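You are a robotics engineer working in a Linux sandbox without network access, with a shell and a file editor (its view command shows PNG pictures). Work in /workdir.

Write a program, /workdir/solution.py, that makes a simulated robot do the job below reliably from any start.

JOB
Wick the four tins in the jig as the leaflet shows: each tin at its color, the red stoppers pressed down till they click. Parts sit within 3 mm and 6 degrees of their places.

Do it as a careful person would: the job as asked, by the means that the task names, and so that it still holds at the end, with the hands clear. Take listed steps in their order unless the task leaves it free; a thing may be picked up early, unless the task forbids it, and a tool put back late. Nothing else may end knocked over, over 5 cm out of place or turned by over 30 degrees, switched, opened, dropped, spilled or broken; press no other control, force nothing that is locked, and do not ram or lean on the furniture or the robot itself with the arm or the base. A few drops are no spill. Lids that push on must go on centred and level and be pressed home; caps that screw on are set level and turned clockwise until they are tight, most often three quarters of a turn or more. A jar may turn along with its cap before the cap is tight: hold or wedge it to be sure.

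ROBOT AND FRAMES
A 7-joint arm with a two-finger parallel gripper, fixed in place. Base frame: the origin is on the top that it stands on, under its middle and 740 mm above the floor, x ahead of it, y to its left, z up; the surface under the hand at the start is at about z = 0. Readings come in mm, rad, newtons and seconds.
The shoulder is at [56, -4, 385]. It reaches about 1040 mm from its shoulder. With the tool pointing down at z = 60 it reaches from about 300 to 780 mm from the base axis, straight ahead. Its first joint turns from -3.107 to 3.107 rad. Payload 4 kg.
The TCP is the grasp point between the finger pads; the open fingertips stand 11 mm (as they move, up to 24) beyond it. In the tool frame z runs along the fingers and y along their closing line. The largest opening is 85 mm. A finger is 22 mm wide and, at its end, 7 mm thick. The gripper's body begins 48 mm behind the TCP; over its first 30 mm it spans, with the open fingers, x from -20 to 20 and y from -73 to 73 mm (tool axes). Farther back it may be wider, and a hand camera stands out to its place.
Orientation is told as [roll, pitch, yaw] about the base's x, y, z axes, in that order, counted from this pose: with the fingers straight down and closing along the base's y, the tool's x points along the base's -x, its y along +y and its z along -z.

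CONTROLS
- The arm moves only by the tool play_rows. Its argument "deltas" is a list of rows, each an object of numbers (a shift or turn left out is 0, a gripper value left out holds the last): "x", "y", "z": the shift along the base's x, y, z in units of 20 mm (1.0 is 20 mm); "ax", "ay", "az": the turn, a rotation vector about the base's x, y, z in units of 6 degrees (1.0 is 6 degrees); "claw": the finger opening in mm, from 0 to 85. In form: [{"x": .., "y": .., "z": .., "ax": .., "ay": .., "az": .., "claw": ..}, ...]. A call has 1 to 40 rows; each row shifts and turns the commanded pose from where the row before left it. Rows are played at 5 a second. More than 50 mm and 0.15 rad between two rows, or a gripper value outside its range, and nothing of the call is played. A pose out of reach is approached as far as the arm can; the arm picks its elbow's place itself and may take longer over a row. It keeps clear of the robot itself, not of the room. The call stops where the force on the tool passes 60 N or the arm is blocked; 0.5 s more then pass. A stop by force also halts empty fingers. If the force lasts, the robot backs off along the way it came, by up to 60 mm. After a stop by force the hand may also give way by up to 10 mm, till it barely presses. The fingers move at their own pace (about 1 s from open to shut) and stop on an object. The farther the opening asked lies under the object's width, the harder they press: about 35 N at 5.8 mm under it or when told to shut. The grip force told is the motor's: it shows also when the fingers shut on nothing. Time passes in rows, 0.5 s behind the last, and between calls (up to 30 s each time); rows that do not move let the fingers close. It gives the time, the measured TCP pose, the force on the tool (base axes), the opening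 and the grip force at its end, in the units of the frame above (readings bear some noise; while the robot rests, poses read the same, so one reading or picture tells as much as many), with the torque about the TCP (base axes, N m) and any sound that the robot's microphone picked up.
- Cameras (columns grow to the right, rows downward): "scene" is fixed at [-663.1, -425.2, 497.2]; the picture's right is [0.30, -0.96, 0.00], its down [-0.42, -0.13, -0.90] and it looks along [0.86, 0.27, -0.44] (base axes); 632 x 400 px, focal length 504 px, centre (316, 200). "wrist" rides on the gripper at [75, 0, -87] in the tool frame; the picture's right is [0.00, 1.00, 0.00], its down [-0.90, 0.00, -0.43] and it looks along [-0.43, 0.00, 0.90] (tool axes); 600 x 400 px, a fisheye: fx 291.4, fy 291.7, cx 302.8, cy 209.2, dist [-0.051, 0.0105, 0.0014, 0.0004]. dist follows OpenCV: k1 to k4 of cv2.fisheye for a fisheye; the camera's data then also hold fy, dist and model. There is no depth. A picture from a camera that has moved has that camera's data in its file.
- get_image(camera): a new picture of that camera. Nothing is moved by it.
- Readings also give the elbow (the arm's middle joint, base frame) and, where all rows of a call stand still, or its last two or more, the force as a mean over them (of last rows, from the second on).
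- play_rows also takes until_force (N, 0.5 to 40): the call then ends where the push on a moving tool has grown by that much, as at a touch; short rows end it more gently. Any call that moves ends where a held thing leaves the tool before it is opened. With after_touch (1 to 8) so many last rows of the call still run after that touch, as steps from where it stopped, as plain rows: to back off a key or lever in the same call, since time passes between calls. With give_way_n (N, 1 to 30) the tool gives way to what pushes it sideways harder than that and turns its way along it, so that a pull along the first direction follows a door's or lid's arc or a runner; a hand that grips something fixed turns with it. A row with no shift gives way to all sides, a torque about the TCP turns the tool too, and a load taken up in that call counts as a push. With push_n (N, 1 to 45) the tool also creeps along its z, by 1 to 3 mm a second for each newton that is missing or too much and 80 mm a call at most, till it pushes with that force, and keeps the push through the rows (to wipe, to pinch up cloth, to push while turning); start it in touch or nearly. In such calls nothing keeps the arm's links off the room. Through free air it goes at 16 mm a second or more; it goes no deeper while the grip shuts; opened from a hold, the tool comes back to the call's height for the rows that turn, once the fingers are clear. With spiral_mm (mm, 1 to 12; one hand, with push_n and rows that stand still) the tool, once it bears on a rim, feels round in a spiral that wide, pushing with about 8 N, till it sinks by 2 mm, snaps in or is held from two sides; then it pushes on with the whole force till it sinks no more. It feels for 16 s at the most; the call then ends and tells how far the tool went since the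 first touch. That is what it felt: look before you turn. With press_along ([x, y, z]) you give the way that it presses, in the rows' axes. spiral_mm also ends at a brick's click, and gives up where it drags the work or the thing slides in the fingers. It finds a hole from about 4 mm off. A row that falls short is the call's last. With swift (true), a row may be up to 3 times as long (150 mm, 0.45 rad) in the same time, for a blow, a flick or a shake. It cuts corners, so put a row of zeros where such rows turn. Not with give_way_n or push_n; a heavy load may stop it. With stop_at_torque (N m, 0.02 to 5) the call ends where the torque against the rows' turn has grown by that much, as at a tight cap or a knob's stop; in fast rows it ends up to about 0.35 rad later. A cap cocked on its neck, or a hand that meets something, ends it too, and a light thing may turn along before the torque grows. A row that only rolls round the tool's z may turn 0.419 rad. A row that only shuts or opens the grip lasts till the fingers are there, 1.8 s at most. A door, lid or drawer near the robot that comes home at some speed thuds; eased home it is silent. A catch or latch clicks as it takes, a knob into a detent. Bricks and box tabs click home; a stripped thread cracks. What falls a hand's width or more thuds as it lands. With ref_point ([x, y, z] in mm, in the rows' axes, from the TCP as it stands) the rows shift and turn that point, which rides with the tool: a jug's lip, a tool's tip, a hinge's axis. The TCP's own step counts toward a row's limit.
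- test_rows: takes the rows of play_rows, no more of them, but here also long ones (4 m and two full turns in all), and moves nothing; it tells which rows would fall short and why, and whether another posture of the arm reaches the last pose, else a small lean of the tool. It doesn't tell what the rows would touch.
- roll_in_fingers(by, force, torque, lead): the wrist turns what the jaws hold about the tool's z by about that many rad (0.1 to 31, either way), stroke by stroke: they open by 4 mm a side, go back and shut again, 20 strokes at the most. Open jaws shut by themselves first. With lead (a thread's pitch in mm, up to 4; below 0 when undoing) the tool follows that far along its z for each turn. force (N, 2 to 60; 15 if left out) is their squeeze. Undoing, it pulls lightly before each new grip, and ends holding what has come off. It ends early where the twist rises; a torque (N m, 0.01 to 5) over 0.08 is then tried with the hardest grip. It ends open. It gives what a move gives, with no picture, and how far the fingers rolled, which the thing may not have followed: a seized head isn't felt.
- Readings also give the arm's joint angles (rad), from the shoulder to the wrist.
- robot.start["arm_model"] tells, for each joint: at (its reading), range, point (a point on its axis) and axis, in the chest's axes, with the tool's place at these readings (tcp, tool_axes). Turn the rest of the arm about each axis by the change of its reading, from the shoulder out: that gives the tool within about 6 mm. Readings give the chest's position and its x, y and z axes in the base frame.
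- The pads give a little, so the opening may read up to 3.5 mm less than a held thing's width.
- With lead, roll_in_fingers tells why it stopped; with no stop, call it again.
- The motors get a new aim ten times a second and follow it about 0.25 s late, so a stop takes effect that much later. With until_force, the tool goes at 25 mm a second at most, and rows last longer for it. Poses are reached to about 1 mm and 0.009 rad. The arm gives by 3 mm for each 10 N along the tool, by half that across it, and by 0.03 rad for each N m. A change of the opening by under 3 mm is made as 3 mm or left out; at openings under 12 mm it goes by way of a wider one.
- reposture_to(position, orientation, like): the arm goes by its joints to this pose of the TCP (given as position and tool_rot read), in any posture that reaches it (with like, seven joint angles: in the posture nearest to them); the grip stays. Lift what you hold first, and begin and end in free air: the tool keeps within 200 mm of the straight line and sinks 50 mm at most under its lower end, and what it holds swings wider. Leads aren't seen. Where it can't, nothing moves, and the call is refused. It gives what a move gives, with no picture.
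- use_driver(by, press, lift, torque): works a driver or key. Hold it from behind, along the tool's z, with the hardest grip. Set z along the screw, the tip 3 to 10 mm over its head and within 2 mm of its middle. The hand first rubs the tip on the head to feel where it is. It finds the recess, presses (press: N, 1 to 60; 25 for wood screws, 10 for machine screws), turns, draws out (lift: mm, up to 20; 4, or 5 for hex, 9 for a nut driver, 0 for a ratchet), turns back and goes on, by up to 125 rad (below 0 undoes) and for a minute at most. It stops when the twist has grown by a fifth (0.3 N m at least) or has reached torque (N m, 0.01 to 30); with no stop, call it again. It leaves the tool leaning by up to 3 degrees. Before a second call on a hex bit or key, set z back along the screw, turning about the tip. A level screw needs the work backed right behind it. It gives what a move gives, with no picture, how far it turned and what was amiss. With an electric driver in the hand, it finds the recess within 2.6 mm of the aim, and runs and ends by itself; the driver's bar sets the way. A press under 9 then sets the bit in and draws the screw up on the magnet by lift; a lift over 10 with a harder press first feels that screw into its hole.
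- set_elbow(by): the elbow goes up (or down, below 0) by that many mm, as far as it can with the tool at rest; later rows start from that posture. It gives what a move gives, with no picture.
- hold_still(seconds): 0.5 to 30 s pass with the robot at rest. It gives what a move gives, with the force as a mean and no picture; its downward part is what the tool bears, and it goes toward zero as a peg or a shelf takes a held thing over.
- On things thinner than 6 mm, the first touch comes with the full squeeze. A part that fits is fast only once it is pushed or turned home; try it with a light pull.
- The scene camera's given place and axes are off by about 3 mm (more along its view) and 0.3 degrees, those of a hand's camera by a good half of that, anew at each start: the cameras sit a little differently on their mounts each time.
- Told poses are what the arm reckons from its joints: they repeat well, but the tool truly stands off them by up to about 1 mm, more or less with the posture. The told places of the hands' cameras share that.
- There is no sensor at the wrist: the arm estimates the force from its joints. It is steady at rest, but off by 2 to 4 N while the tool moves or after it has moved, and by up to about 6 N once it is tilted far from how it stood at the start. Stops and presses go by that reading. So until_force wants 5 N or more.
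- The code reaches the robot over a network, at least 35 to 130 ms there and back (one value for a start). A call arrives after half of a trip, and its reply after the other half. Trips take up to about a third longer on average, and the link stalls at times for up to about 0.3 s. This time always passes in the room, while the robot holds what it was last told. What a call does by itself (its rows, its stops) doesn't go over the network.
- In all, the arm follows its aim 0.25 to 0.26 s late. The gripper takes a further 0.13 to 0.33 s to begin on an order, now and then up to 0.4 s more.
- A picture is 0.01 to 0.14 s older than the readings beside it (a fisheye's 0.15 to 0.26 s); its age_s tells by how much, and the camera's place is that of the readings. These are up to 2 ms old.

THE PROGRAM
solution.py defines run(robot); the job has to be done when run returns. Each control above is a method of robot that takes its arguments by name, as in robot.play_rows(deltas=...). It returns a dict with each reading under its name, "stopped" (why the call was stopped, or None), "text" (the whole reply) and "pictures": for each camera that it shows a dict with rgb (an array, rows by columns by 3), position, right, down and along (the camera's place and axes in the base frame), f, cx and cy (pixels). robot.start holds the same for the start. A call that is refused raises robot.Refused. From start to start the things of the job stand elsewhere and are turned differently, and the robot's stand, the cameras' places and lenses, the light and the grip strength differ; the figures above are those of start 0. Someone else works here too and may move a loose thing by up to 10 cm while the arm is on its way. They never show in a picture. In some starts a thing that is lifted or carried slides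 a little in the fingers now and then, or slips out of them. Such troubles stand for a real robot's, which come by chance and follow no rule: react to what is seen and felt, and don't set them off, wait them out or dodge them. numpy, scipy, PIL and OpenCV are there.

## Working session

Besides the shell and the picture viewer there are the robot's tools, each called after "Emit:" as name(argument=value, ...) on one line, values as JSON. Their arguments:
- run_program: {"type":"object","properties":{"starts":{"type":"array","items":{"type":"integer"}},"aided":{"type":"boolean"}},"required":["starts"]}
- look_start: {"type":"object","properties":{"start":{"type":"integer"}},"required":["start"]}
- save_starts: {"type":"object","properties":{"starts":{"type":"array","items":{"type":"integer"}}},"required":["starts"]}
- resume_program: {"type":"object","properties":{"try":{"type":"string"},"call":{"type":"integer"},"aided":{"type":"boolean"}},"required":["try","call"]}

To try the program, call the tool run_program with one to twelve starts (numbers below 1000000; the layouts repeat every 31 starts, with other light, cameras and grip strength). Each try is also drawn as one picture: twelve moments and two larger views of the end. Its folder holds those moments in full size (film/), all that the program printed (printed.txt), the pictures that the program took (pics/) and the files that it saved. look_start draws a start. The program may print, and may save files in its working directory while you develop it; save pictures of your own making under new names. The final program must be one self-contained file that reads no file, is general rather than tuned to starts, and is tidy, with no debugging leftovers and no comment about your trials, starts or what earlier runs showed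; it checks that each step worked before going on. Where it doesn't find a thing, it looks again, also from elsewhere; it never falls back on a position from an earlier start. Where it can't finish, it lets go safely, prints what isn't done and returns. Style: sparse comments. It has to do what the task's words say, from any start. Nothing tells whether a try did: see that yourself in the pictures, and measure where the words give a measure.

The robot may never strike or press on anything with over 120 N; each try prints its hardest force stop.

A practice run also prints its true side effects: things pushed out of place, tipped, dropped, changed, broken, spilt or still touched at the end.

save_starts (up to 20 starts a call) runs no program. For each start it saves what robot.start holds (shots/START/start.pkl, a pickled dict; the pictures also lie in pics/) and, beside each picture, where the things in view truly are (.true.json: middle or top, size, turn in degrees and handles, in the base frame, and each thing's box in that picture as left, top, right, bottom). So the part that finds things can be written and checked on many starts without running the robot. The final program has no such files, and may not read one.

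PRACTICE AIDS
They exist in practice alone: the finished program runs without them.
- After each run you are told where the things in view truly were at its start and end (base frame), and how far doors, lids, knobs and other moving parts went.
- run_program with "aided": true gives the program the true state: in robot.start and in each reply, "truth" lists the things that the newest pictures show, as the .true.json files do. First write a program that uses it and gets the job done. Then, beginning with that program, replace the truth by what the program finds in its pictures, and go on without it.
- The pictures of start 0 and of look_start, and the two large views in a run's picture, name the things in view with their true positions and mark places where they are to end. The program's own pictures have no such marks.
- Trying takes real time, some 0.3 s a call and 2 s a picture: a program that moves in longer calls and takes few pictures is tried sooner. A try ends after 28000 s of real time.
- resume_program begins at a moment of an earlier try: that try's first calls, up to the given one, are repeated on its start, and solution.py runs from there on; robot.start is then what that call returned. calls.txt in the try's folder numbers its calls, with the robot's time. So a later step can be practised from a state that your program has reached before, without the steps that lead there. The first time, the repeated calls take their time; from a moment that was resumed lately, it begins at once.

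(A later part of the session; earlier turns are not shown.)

```bash
cd /workdir && ls -la . src runs | head -120 && wc -l src/*.py
```

```text
.:
total 208
drwxr-xr-x  8 agent agent  4096 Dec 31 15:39 .
drwxr-xr-x 22 root  root   4096 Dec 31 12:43 ..
-rw-r--r--  1 agent agent  2048 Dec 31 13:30 base.py
-rw-r--r--  1 agent agent   404 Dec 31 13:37 build.py
-rw-r--r--  1 agent agent  2521 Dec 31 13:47 cal007.pkl
-rw-r--r--  1 agent agent  3051 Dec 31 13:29 calib0.py
-rw-r--r--  1 agent agent  1543 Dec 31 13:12 cam.py
-rw-r--r--  1 agent agent  1490 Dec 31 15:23 data.py
-rw-r--r--  1 agent agent   744 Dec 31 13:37 dev.py
-rw-r--r--  1 agent agent 41767 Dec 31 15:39 lib.py
-rw-r--r--  1 agent agent   868 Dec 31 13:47 logs.py
-rw-r--r--  1 agent agent  1850 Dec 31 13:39 m.py
-rw-r--r--  1 agent agent   769 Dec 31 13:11 mont.py
drwxr-xr-x  2 agent agent  4096 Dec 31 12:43 pics
drwxr-xr-x 30 agent agent  4096 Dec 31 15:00 runs
drwxr-xr-x 38 agent agent  4096 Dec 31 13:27 shots
-rw-r--r--  1 agent agent 36039 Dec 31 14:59 solution.py
drwxr-xr-x  2 agent agent  4096 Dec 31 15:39 src
drwxr-xr-x  3 agent agent  4096 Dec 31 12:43 start0
-rw-r--r--  1 agent agent  4734 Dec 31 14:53 t_aid.py
-rw-r--r--  1 agent agent  2268 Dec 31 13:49 t_post.py
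-rw-r--r--  1 agent agent   637 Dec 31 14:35 t_press.py
-rw-r--r--  1 agent agent  1250 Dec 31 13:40 t_survey.py
drwxr-xr-x  2 agent agent  4096 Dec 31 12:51 v
-rw-r--r--  1 agent agent  1203 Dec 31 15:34 x1.py
-rw-r--r--  1 agent agent  2110 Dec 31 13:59 x2.py
-rw-r--r--  1 agent agent  1034 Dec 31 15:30 x_eval.py
-rw-r--r--  1 agent agent  1835 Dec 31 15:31 x_eval2.py
-rw-r--r--  1 agent agent  1223 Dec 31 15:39 x_plan.py
-rw-r--r--  1 agent agent  1410 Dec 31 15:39 x_scan.py
-rw-r--r--  1 agent agent   841 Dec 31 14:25 x_trace.py

runs:
total 120
drwxr-xr-x 30 agent agent 4096 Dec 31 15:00 .
drwxr-xr-x  8 agent agent 4096 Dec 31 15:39 ..
drwxr-xr-x  4 agent agent 4096 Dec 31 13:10 003_start0
drwxr-xr-x  4 agent agent 4096 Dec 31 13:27 004_start0
drwxr-xr-x  4 agent agent 4096 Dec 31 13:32 006_start0
drwxr-xr-x  4 agent agent 4096 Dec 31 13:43 007_start1
drwxr-xr-x  4 agent agent 4096 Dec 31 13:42 007_start11
drwxr-xr-x  4 agent agent 4096 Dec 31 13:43 007_start13
drwxr-xr-x  4 agent agent 4096 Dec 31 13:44 007_start17
drwxr-xr-x  4 agent agent 4096 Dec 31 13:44 007_start22
drwxr-xr-x  4 agent agent 4096 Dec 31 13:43 007_start28
drwxr-xr-x  4 agent agent 4096 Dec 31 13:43 007_start3
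drwxr-xr-x  4 agent agent 4096 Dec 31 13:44 007_start5
drwxr-xr-x  4 agent agent 4096 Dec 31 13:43 007_start6
drwxr-xr-x  4 agent agent 4096 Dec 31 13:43 007_start9
drwxr-xr-x  4 agent agent 4096 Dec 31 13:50 008_start11
drwxr-xr-x  4 agent agent 4096 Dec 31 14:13 009_start1
drwxr-xr-x  4 agent agent 4096 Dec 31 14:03 009_start22
drwxr-xr-x  4 agent agent 4096 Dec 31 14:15 009_start5
drwxr-xr-x  4 agent agent 4096 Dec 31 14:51 010_start5
drwxr-xr-x  4 agent agent 4096 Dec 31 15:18 011_start0
drwxr-xr-x  4 agent agent 4096 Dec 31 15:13 011_start10
drwxr-xr-x  4 agent agent 4096 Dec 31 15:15 011_start12
drwxr-xr-x  4 agent agent 4096 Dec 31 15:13 011_start17
drwxr-xr-x  4 agent agent 4096 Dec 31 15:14 011_start2
drwxr-xr-x  4 agent agent 4096 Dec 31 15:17 011_start22
drwxr-xr-x  4 agent agent 4096 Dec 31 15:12 011_start3
drwxr-xr-x  4 agent agent 4096 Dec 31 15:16 011_start4
drwxr-xr-x  4 agent agent 4096 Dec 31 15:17 011_start7
drwxr-xr-x  4 agent agent 4096 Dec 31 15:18 011_start8

src:
total 60
drwxr-xr-x 2 agent agent 4096 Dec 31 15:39 .
drwxr-xr-x 8 agent agent 4096 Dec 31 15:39 ..
-rw-r--r-- 1 agent agent 3184 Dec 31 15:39 a_head.py
-rw-r--r-- 1 agent agent 7542 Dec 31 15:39 b_view.py
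-rw-r--r-- 1 agent agent 3925 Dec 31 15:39 c_jig.py
-rw-r--r-- 1 agent agent 4616 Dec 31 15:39 d_match.py
-rw-r--r-- 1 agent agent 3627 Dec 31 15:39 e_scan.py
-rw-r--r-- 1 agent agent 1452 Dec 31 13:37 f_hand.py
-rw-r--r-- 1 agent agent 7337 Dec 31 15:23 g_arm.py
-rw-r--r-- 1 agent agent 7040 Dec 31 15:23 h_plan.py
-rw-r--r-- 1 agent agent 3044 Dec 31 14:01 i_bench.py
  105 src/a_head.py
  151 src/b_view.py
   85 src/c_jig.py
   94 src/d_match.py
   70 src/e_scan.py
   35 src/f_hand.py
  164 src/g_arm.py
  146 src/h_plan.py
   71 src/i_bench.py
  921 total
```

```bash
cd /workdir && cat src/a_head.py src/b_view.py src/c_jig.py
```

```text
"""Wick four candle tins: tins into the jig, then wicks, bars and stoppers."""
import itertools
from contextlib import suppress
from dataclasses import dataclass, field, replace
from functools import cache, cached_property

import cv2
import numpy as np
from scipy import ndimage
from scipy.optimize import least_squares, linear_sum_assignment, minimize
from scipy.spatial import cKDTree
from scipy.spatial.transform import Rotation

# Lengths are in mm and angles in degrees.
AHEAD, LEFT, UP = np.eye(3)
JIG_TOP, JIG_SIZE, JIG_SHIFT = 20.0, (370.0, 100.0), 8.0
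POCKET_X, POCKET_R, POCKET_FLOOR = (-135.0, -45.0, 45.0, 135.0), 30.05, 8.0
LABEL_Y, LABEL_SIZE = 45.3, (60.0, 18.0)
SIZE = {"tin": (58.4, 58.4, 42.0), "wick": (20.0, 20.0, 74.0), "bar": (80.0, 16.0, 12.0),
        "stopper": (16.0, 16.0, 13.0), "rest": (200.0, 44.0, 7.0), "leaflet": (420.0, 300.0, 0.0)}
BAR_FEET = 5.0
SEAT_Z = {"tin": 8.0, "wick": 12.0, "bar": 45.0, "stopper": 57.0}
TIN_COLOURS = ("blue", "yellow", "pink", "teal")
# Hue, its spread and the least saturation.
TINTS = {"blue": (228, 28, 0.15), "yellow": (52, 20, 0.35), "pink": (335, 30, 0.18), "teal": (174, 28, 0.15),
         "red": (2, 14, 0.42), "wood": (36, 25, 0.1)}
LEAFLET_LEAN = 60.0
WRIST_TO_TCP = 309.5
TRAVEL_Z, CARRY_Z = 165.0, 135.0


class Trouble(Exception):
    """A step did not go as planned."""


def unit(v):
    return v / (np.linalg.norm(v, axis=-1, keepdims=True) + 1e-12)


def wrap(angle, period=360.0):
    return (angle + period / 2) % period - period / 2


def bearing(v):
    return np.degrees(np.arctan2(v[1], v[0]))


def apart(a, b):
    return float(np.hypot(a[0] - b[0], a[1] - b[1]))


def at_height(p, z):
    return np.array([p[0], p[1], z], float)


def turn(axis, angle):
    return cv2.Rodrigues(np.asarray(axis, float) * np.radians(angle))[0]


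def circle(n):
    a = np.arange(n) * 2 * np.pi / n
    return np.c_[np.cos(a), np.sin(a), np.zeros(n)]


def rectangle(size, step, inset=0.0):
    """Points along a level rectangle's sides, and their outward normals."""
    points, normals = [], []
    for k, sign in itertools.product((0, 1), (-1, 1)):
        half = size[1 - k] / 2 - inset
        side = np.zeros((max(3, int(2 * half / step) + 1), 3))
        side[:, k] = sign * size[k] / 2
        side[:, 1 - k] = np.linspace(-half, half, len(side))
        points.append(side)
        normals.append(np.tile(sign * np.eye(3)[k], (len(side), 1)))
    return np.vstack(points), np.vstack(normals)


@dataclass(eq=False)
class Thing:
    """A rigid thing; its origin is the middle of its underside."""
    kind: str
    foot: np.ndarray
    axes: np.ndarray = field(default_factory=lambda: np.eye(3))
    colour: str = ""
    score: float = 0.0

    def world(self, local):
        return np.asarray(local, float) @ self.axes.T + self.foot

    def local(self, world):
        return (np.asarray(world, float) - self.foot) @ self.axes

    @property
    def middle(self):
        return self.world(UP * SIZE[self.kind][2] / 2)

    @property
    def yaw(self):
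        return bearing(self.axes[:, 0])

    @property
    def lean(self):
        return np.degrees(np.arccos(np.clip(self.axes[2, 2], -1, 1)))


class View:
    """A picture of the wrist camera, with the mount's error taken out."""

    def __init__(self, picture, gap, mount):
        self.rgb = picture["rgb"].astype(np.float32)
        self.focal = np.array([picture["f"], picture["fy"]])
        self.centre = np.array([picture["cx"], picture["cy"]])
        self.lens = np.r_[np.asarray(picture["dist"], float)[::-1], 1.0]
        self.told_eye = np.array(picture["position"], float)
        told = np.array([picture["right"], picture["down"], picture["along"]], float)
        self.told_axes = Rotation.from_matrix(told).as_matrix()
        self.remount(mount)
        self.clear = self._unhidden(gap)
        self._read_colours()

    def remount(self, mount):
        self.eye = self.told_eye + mount[:3] @ self.told_axes
        self.axes = Rotation.from_rotvec(-mount[3:] / 1000).as_matrix() @ self.told_axes

    def _image_of(self, q):
        r = np.hypot(q[..., 0], q[..., 1]) + 1e-9
        angle = np.arctan2(r, q[..., 2])
        scale = angle * np.polyval(self.lens, angle ** 2) / r
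        return q[..., :2] * scale[..., None] * self.focal + self.centre

    def pixel(self, points):
        return self._image_of((np.asarray(points, float) - self.eye) @ self.axes.T)

    def point(self, pixels, z):
        """Where the rays through these pixels come down to height z."""
        m = (np.asarray(pixels, float) - self.centre) / self.focal
        angle = seen = np.linalg.norm(m, axis=-1, keepdims=True) + 1e-9
        for _ in range(6):
            angle = seen / np.polyval(self.lens, angle ** 2)
        ray = np.concatenate([m * np.sin(angle) / seen, np.cos(angle)], -1) @ self.axes
        return self.eye + ray * (z - self.eye[2]) / np.minimum(ray[..., 2:], -1e-3)

    @staticmethod
    def sample(image, pixels):
        grid = pixels.reshape(len(pixels), -1, 2).astype(np.float32)
        values = np.concatenate([cv2.remap(image, grid[k:k + 30000], None, cv2.INTER_LINEAR)
                                 for k in range(0, len(grid), 30000)])
        return values.reshape(pixels.shape[:-1] + image.shape[2:])

    def sees(self, points):
        return self.sample(self.clear, self.pixel(np.atleast_2d(points))) > 0.99

    def _unhidden(self, gap):
        mask = np.zeros(self.rgb.shape[:2], np.uint8)
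        cv2.circle(mask, tuple(int(c) for c in self.centre), int(1.02 * self.focal[0]), 1, -1)
        grid = np.array(list(itertools.product((-1, 0, 1), repeat=3)))
        for middle, half in finger_boxes(gap):
            corners = self._image_of((middle + grid * half - CAMERA_AT) @ CAMERA_AXES.T)
            cv2.fillConvexPoly(mask, cv2.convexHull(corners.round().astype(np.int32)), 0)
        return cv2.erode(mask, np.ones((7, 7)), borderValue=0).astype(np.float32)

    def _read_colours(self):
        """Hue and saturation, balanced so that the table is grey."""
        soft = cv2.GaussianBlur(self.rgb, (0, 0), 0.6)
        top, low = soft.max(2), soft.min(2)
        pale = (self.clear > 0) & (top < 245) & (low > 30) & (low > 0.6 * top)
        cast = np.ones(3)
        if pale.sum() > 2000:
            cast = np.median(soft[pale] / soft[pale].mean(1, keepdims=True), axis=0)
        burnt = np.clip((low - 200) / 50, 0, 1)[..., None]
        self.balanced = (soft / (cast + (1 - cast) * burnt)).astype(np.float32)
        self.hue, self.sat, self.val = cv2.split(cv2.cvtColor(self.balanced, cv2.COLOR_RGB2HSV))

    def tinted(self, colour):
        hue, spread, least_sat = TINTS[colour]
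        return ((abs(wrap(self.hue - hue)) < spread) & (self.sat > least_sat)
                & (self.sat * self.val > 9) & (self.clear > 0)).astype(np.float32)

    @cached_property
    def tones(self):
        """Brightness, yellowness and redness on a scale that shade hardly changes."""
        mix = np.array([[0.33, 0.34, 0.33], [0.6, 0.6, -1.2], [0.8, -0.8, 0.0]], np.float32)
        return cv2.transform(100 * np.log(cv2.GaussianBlur(self.rgb, (0, 0), 0.7) + 25), mix)

    def _levelled(self, field, noise):
        size = np.linalg.norm(field, axis=2, keepdims=True)
        field = field / (size + noise * np.median(size[self.clear > 0]) + 0.3)
        return cv2.GaussianBlur(field, (0, 0), 0.8) * self.clear[..., None]

    @cached_property
    def borders(self):
        """The direction of colour steps, as vectors at twice their angle."""
        dx, dy = (cv2.Scharr(self.tones, -1, k, 1 - k, scale=1 / 32) for k in (1, 0))
        field = np.dstack([(dy * dy - dx * dx).sum(2), -2 * (dx * dy).sum(2)])
        return self._levelled(field / np.sqrt(np.linalg.norm(field, axis=2, keepdims=True) + 1e-6), 3)

    @cached_property
    def streaks(self):
        """The direction of thin lines, as vectors at twice their angle."""
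        def shifted(image, by):
            return cv2.warpAffine(image, np.c_[np.eye(2), by], image.shape[1::-1], borderMode=cv2.BORDER_REPLICATE)

        field = np.zeros(self.clear.shape + (2,), np.float32)
        for (x, y, _), twice in zip(circle(16), circle(8)):
            line = sum(shifted(self.tones, (k * x, k * y)) for k in (-3, -1.5, 0, 1.5, 3)) / 5
            strength = 0
            for width in (2.2, 4.2):
                a, b = (line - shifted(line, (-k * y, k * x)) for k in (-width, width))
                strength = np.maximum(strength, np.linalg.norm(a + b, axis=2) - np.linalg.norm(a - b, axis=2))
            field += strength[..., None] * twice[:2].astype(np.float32)
        return self._levelled(field, 6)

    def edges(self, points, normals, along, reach, polarity=None):
        """The strongest colour step near each point of an outline.

        Gives the pixels, the outline's normals in the picture, and which are usable."""
        start = self.pixel(points)
        tangent = unit(self.pixel(points + 0.1 * along) - start)
        normal = tangent[:, ::-1] * [1, -1]
        normal *= np.sign(((self.pixel(points + 0.1 * normals) - start) * normal).sum(1))[:, None]
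        offsets = np.arange(-reach - 0.75, reach + 0.76, 0.25)
        line = start[:, None] + normal[:, None] * offsets[:, None]
        profile = sum(self.sample(self.rgb, line + k * tangent[:, None]) for k in (-1, 0, 1)) / 3
        step = profile[:, 6:] - profile[:, :-6]
        size = np.linalg.norm(step, axis=2) if polarity is None else step @ np.asarray(polarity)
        size = ndimage.gaussian_filter1d(size, 1.5, axis=1, mode="nearest")
        best = size.argmax(1)
        good = (best > 0) & (best < size.shape[1] - 1) & (size.max(1) > 7)
        good &= self.sample(self.clear, line).min(1) > 0.5
        return start + normal * offsets[3:-3][best, None], normal, good


def blobs(mask, least_area):
    """The pixels (column, row) of each connected patch."""
    count, labels, stats, _ = cv2.connectedComponentsWithStats(mask.astype(np.uint8))
    for k in range(1, count):
        x, y, w, h, area = stats[k]
        if area >= least_area:
            yield np.argwhere(labels[y:y + h, x:x + w] == k)[:, ::-1] + [x, y]


def bounding_box(points):
    """Middle, length, width and bearing of the least rectangle round level points."""
    (x, y), (a, b), angle = cv2.minAreaRect(points[:, :2].astype(np.float32))
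    return np.array([x, y, 0.0]), max(a, b), min(a, b), angle if a >= b else angle + 90


def misfit(view, points, found):
    pixels, normals, good = found
    return ((view.pixel(points[good]) - pixels[good]) * normals[good]).sum(1)


def robust_fit(residuals, start):
    return least_squares(residuals, start, loss="cauchy", f_scale=0.6, max_nfev=25).x


def jig_outlines():
    """Points, normals and colour polarity of the labels, pocket rims and top edge."""
    label, label_normals = rectangle(LABEL_SIZE, 4, inset=3)
    edge, edge_normals = rectangle(JIG_SIZE, 8, inset=5)
    ring = circle(36)
    return [(np.vstack([label + [x, LABEL_Y, JIG_TOP] for x in POCKET_X]),
             np.tile(label_normals, (4, 1)), None),
            (np.vstack([ring * POCKET_R + [x, 0, JIG_TOP] for x in POCKET_X]),
             np.tile(ring, (4, 1)), (0.6, 0.6, 0.6)),
            (edge + [0, JIG_SHIFT, JIG_TOP], edge_normals, (-1.2, 0.0, 0.8))]


JIG_OUTLINES = jig_outlines()
JIG_POINTS = np.vstack([outline[0] for outline in JIG_OUTLINES])


def jig_at(x, y, yaw):
    return Thing("jig", np.array([x, y, 0.0]), turn(UP, yaw))


def jig_edges(view, jig, reach):
    found = [view.edges(jig.world(points), normals @ jig.axes.T,
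                        np.cross(UP, normals) @ jig.axes.T, reach, polarity)
             for points, normals, polarity in JIG_OUTLINES]
    return [np.concatenate(part) for part in zip(*found)]


def label_costs(view, jig):
    """How far each label's hue (rows) is from each tin colour (columns)."""
    border = rectangle((LABEL_SIZE[0] - 5, LABEL_SIZE[1] - 4), 2)[0]
    costs = np.full((4, 4), np.nan)
    for k, x in enumerate(POCKET_X):
        points = jig.world(border + [x, LABEL_Y, JIG_TOP])
        seen = view.sees(points)
        if seen.mean() > 0.5:
            colour = np.median(view.sample(view.balanced, view.pixel(points[seen])), axis=0)
            hue = cv2.cvtColor(colour[None, None], cv2.COLOR_RGB2HSV)[0, 0, 0]
            costs[k] = abs(wrap(hue - np.array([TINTS[name][0] for name in TIN_COLOURS])))
    return costs


def find_jig(view):
    """Try each label-shaped patch as each of the labels, and keep the best fit."""
    wood = view.tinted("wood")
    board = np.array([[x, y, JIG_TOP] for x in range(-175, 176, 10) for y in (-34, -10, 14)])
    best, best_score = None, 0.42
    for name in ("blue", "teal"):
        mask = cv2.morphologyEx(view.tinted(name), cv2.MORPH_CLOSE, np.ones((5, 5)))
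        for pixels in blobs(mask, 80):
            middle, length, width, angle = bounding_box(view.point(pixels, JIG_TOP))
            if not (50 < length < 70 and 11 < width < 26):
                continue
            for yaw, x in itertools.product((angle, angle + 180), POCKET_X):
                pose = np.r_[(middle - turn(UP, yaw) @ [x, LABEL_Y, 0])[:2], yaw]
                points = jig_at(*pose).world(board)
                quarters = view.sample(wood, view.pixel(points)).reshape(4, -1).mean(1)
                if view.sees(points).mean() < 0.9 or quarters.min() < 0.55:
                    continue
                for reach in (9, 6, 4, 2.5):
                    found = jig_edges(view, jig_at(*pose), reach)
                    pose = robust_fit(lambda p: misfit(view, jig_at(*p).world(JIG_POINTS), found), pose)
                jig = jig_at(*pose)
                score = (abs(misfit(view, jig.world(JIG_POINTS), found)) < 1).sum() / len(JIG_POINTS)
                costs = np.nan_to_num(label_costs(view, jig), nan=99)
                if score > best_score and (costs[linear_sum_assignment(costs)] < 45).sum() >= 3:
                    best, best_score = jig, score
    return best


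def calibrate(views, jig):
    """Fit the jig's place and the camera's mount to views from several sides."""
    def residuals(x):
        points = jig_at(*x[6:]).world(JIG_POINTS)
        for view in views:
            view.remount(x[:6])
        return np.concatenate([misfit(v, points, f) for v, f in zip(views, found)] + [x[:6] * 0.1])

    x = np.r_[np.zeros(6), jig.foot[:2], jig.yaw]
    for reach in (7, 4, 2.5, 1.5):
        found = [jig_edges(view, jig_at(*x[6:]), reach) for view in views]
        x = robust_fit(residuals, x)
        error = np.median(abs(residuals(x)))
    return jig_at(*x[6:]), x[:6], error
```

```bash
cd /workdir && cat src/d_match.py src/e_scan.py
```

```text
# Radius and heights of the round parts' lower and upper edges; radius of a hole on top and below.
EDGES = {"tin": (29.2, 1.5, 41.5), "stopper": (7.7, 0.6, 12.4)}
HOLES = {"bar": (2.3, 5.0), "stopper": (1.7, 4.5)}


def segment(start, end, count):
    points = np.linspace(start, end, count + 2)[1:-1]
    return points, np.tile(unit(np.subtract(end, start)), (count, 1))


def ring(radius, z, count, eye=None):
    """A level circle; given an eye, only the part that faces it."""
    out = circle(count)
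    if eye is not None:
        out = out[out @ eye > radius]
    return out * radius + UP * z, np.cross(UP, out)


def outline(thing, eye):
    """Points and directions, in the thing's frame, of the edges that show from the eye."""
    length, width, height = SIZE[thing.kind]
    eye = thing.local(eye)
    top, bottom = eye[2] > height, eye[2] < 0
    parts = []
    if thing.kind in HOLES and (top or bottom):
        parts.append(ring(HOLES[thing.kind][bottom.item()], height if top else BAR_FEET * (thing.kind == "bar"), 18))
    if thing.kind == "wick":
        parts.append(ring(length / 2, 1.7, 24))
    elif thing.kind in EDGES:
        radius, low, high = EDGES[thing.kind]
        parts += [ring(radius, high, 48, None if top else eye), ring(radius, low, 48, None if bottom else eye)]
        if apart(eye, UP) > 2 * radius:
            spread = np.degrees(np.arccos(radius / apart(eye, UP)))
            count = int(8 * height / radius * apart(unit(eye), UP)) + 1
            sides = [turn(UP, bearing(eye) + k * spread)[:, 0] * radius for k in (-1, 1)]
            parts += [segment(side, side + UP * height, count) for side in sides]
    else:
        half = np.array([length, width, 0]) / 2
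        for k, sign in itertools.product((0, 1), (-1, 1)):
            middle, run = sign * half * np.eye(3)[k], half * np.eye(3)[1 - k]
            under = BAR_FEET * (thing.kind == "bar" and k == 1)
            parts += [segment(middle - run + UP * z, middle + run + UP * z, max(8, int(2.9 * half[1 - k] ** 0.5)))
                      for z, shown in ((height, top), (under, bottom)) if shown or sign * eye[k] > half[k]]
    return [np.vstack(part) for part in zip(*parts)]


def evidence(view, field, points, along):
    """How well the picture's lines follow these lines, and how much of them is in sight."""
    pixels = view.pixel(points)
    x, y = unit(view.pixel(points + 0.2 * along) - pixels).transpose(2, 0, 1)
    seen = view.sample(field, pixels)
    return (seen[..., 0] * (x * x - y * y) + seen[..., 1] * 2 * x * y).mean(1), view.sample(view.clear, pixels).mean(1)


class Match:
    """Scores poses near a thing's own by its edges in some views, from 0 (none) to about 0.7."""

    def __init__(self, thing, views, rod_from=8.0):
        self.parts = [(view, view.borders, *outline(thing, view.eye)) for view in views if rod_from < 20]
        if thing.kind == "wick":
            rod = segment(UP * rod_from, UP * SIZE["wick"][2], 24)
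            self.parts += [(view, view.streaks, *rod) for view in views]

    def __call__(self, feet, axes):
        feet = np.reshape(feet, (-1, 1, 3))
        total, sight = np.sum([evidence(view, field, feet + points @ axes.T, along @ axes.T)
                               for view, field, points, along in self.parts], axis=0)
        return total / (sight + 0.2)


def search(thing, views, reach, yaws=(0,), step=1.25):
    """The best match among level shifts and turns."""
    steps = np.arange(-reach, reach + 0.1, step)
    feet = thing.foot + np.array([[x, y, 0] for x in steps for y in steps])
    match = Match(thing, views)
    scores = np.array([match(feet, turn(UP, yaw) @ thing.axes) for yaw in yaws])
    k, best = np.unravel_index(scores.argmax(), scores.shape)
    return replace(thing, foot=feet[best], axes=turn(UP, yaws[k]) @ thing.axes, score=scores.max())


def refine(thing, views, shifts, spins=(), **options):
    """Climb to the best match, by shifts along and turns about the given directions."""
    def placed(x):
        spin = x[len(shifts):] @ np.reshape(spins, (-1, 3))
        axes = turn(spin, 1.5) @ thing.axes
        return thing.middle + x[:len(shifts)] @ shifts - axes[:, 2] * SIZE[thing.kind][2] / 2, axes

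    match, count = Match(thing, views, **options), len(shifts) + len(spins)
    fit = minimize(lambda x: 2e-4 * x @ x - match(*placed(x))[0], np.zeros(count), method="Nelder-Mead",
                   options={"initial_simplex": np.eye(count + 1, count, -1), "xatol": 0.05, "fatol": 1e-3})
    foot, axes = placed(fit.x)
    return replace(thing, foot=foot, axes=axes, score=match(foot, axes)[0])


class Scan:
    """Finds things on a grid of places round the jig, from several views at once."""
    STEP = 2.0

    def __init__(self, views, jig):
        self.views, self.jig = views, jig
        xs, ys = np.meshgrid(np.arange(-470, 471, self.STEP), np.arange(-380, 341, self.STEP))
        self.grid = jig.world(np.dstack([xs, ys, 0 * xs]))

    def share(self, images, z):
        """The mean of one image for each view, at each place of the grid lifted to height z."""
        total = sight = 0
        for view, image in zip(self.views, images):
            pixels = view.pixel(self.grid + UP * z)
            total, sight = total + view.sample(image, pixels), sight + view.sample(view.clear, pixels)
        return total / (sight + 0.5)

    def tinted(self, colour, z):
        return self.share([view.tinted(colour) for view in self.views], z)

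    def peaks(self, response, spacing, count, least):
        tops = (response == ndimage.maximum_filter(response, int(spacing / self.STEP))) & (response > least)
        return [tuple(cell) for cell in np.argwhere(tops)[np.argsort(-response[tops])[:count]]]

    def round_guesses(self, kind, colour, floor):
        length, _, height = SIZE[kind]
        response = cv2.GaussianBlur(self.tinted(colour, floor + 7), (0, 0), length / 4 / self.STEP)
        return [Thing(kind, self.grid[cell] + UP * floor, colour=colour)
                for cell in self.peaks(response, length, 3 if kind == "tin" else 10, 0.08)]

    def board_guesses(self, kind, floor, known):
        length, width, height = SIZE[kind]
        wood = self.tinted("wood", floor + height)
        for thing in known:
            if thing.kind in ("jig", "rest"):
                points = skin(thing.kind)
                local = thing.local(self.grid)[..., :2]
                wood[((local > points.min(0)[:2] - 2) & (local < points.max(0)[:2] + 2)).all(2)] = 0.3
        steps = np.arange(-length / 2 - 12, length / 2 + 13, self.STEP)
        yaws, responses = range(0, 180, 6), []
        for yaw in yaws:
            beyond = (abs(np.dstack(np.meshgrid(steps, steps)) @ turn(UP, yaw)[:2, :2]) - [length / 2, width / 2]).max(2)
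            inside, border = beyond < 0, abs(beyond - 6) < 3
            responses.append(cv2.filter2D(wood, -1, inside / inside.sum() - border / border.sum()))
        best = np.argmax(responses, 0)
        return [Thing(kind, self.grid[cell] + UP * floor, turn(UP, self.jig.yaw + yaws[best[cell]]), "wood")
                for cell in self.peaks(np.max(responses, 0), 1.5 * width, 3 if kind == "rest" else 12, 0.15)]

    def wick_guesses(self):
        rod, along = segment(UP * 14, UP * 78, 7)
        response = np.zeros(self.grid.shape[:2])
        sight = response + 1
        for view in self.views:
            near = np.linalg.norm(self.grid - view.eye, axis=2) < 450
            found, seen = evidence(view, view.streaks, self.grid[near][:, None] + rod, along)
            response[near] += found
            sight[near] += seen
        return [Thing("wick", self.grid[cell], score=(response/sight)[cell]) for cell in self.peaks(response / sight, 20, 24, 0.05)]

    def leaflet(self):
        axes = self.jig.axes @ turn(AHEAD, -LEAFLET_LEAN)
        guess = Thing("leaflet", self.jig.world([0, -200, 0]) - axes[:, 1] * SIZE["leaflet"][1] / 2, axes)
        return refine(search(guess, self.views, 120, step=2), self.views, [AHEAD, LEFT], [UP])


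def nearest_views(views, thing, count=5):
    seeing = [view for view in views if view.sees(thing.middle)[0]] or views
    return sorted(seeing, key=lambda view: np.linalg.norm(view.eye - thing.middle))[:count]
```

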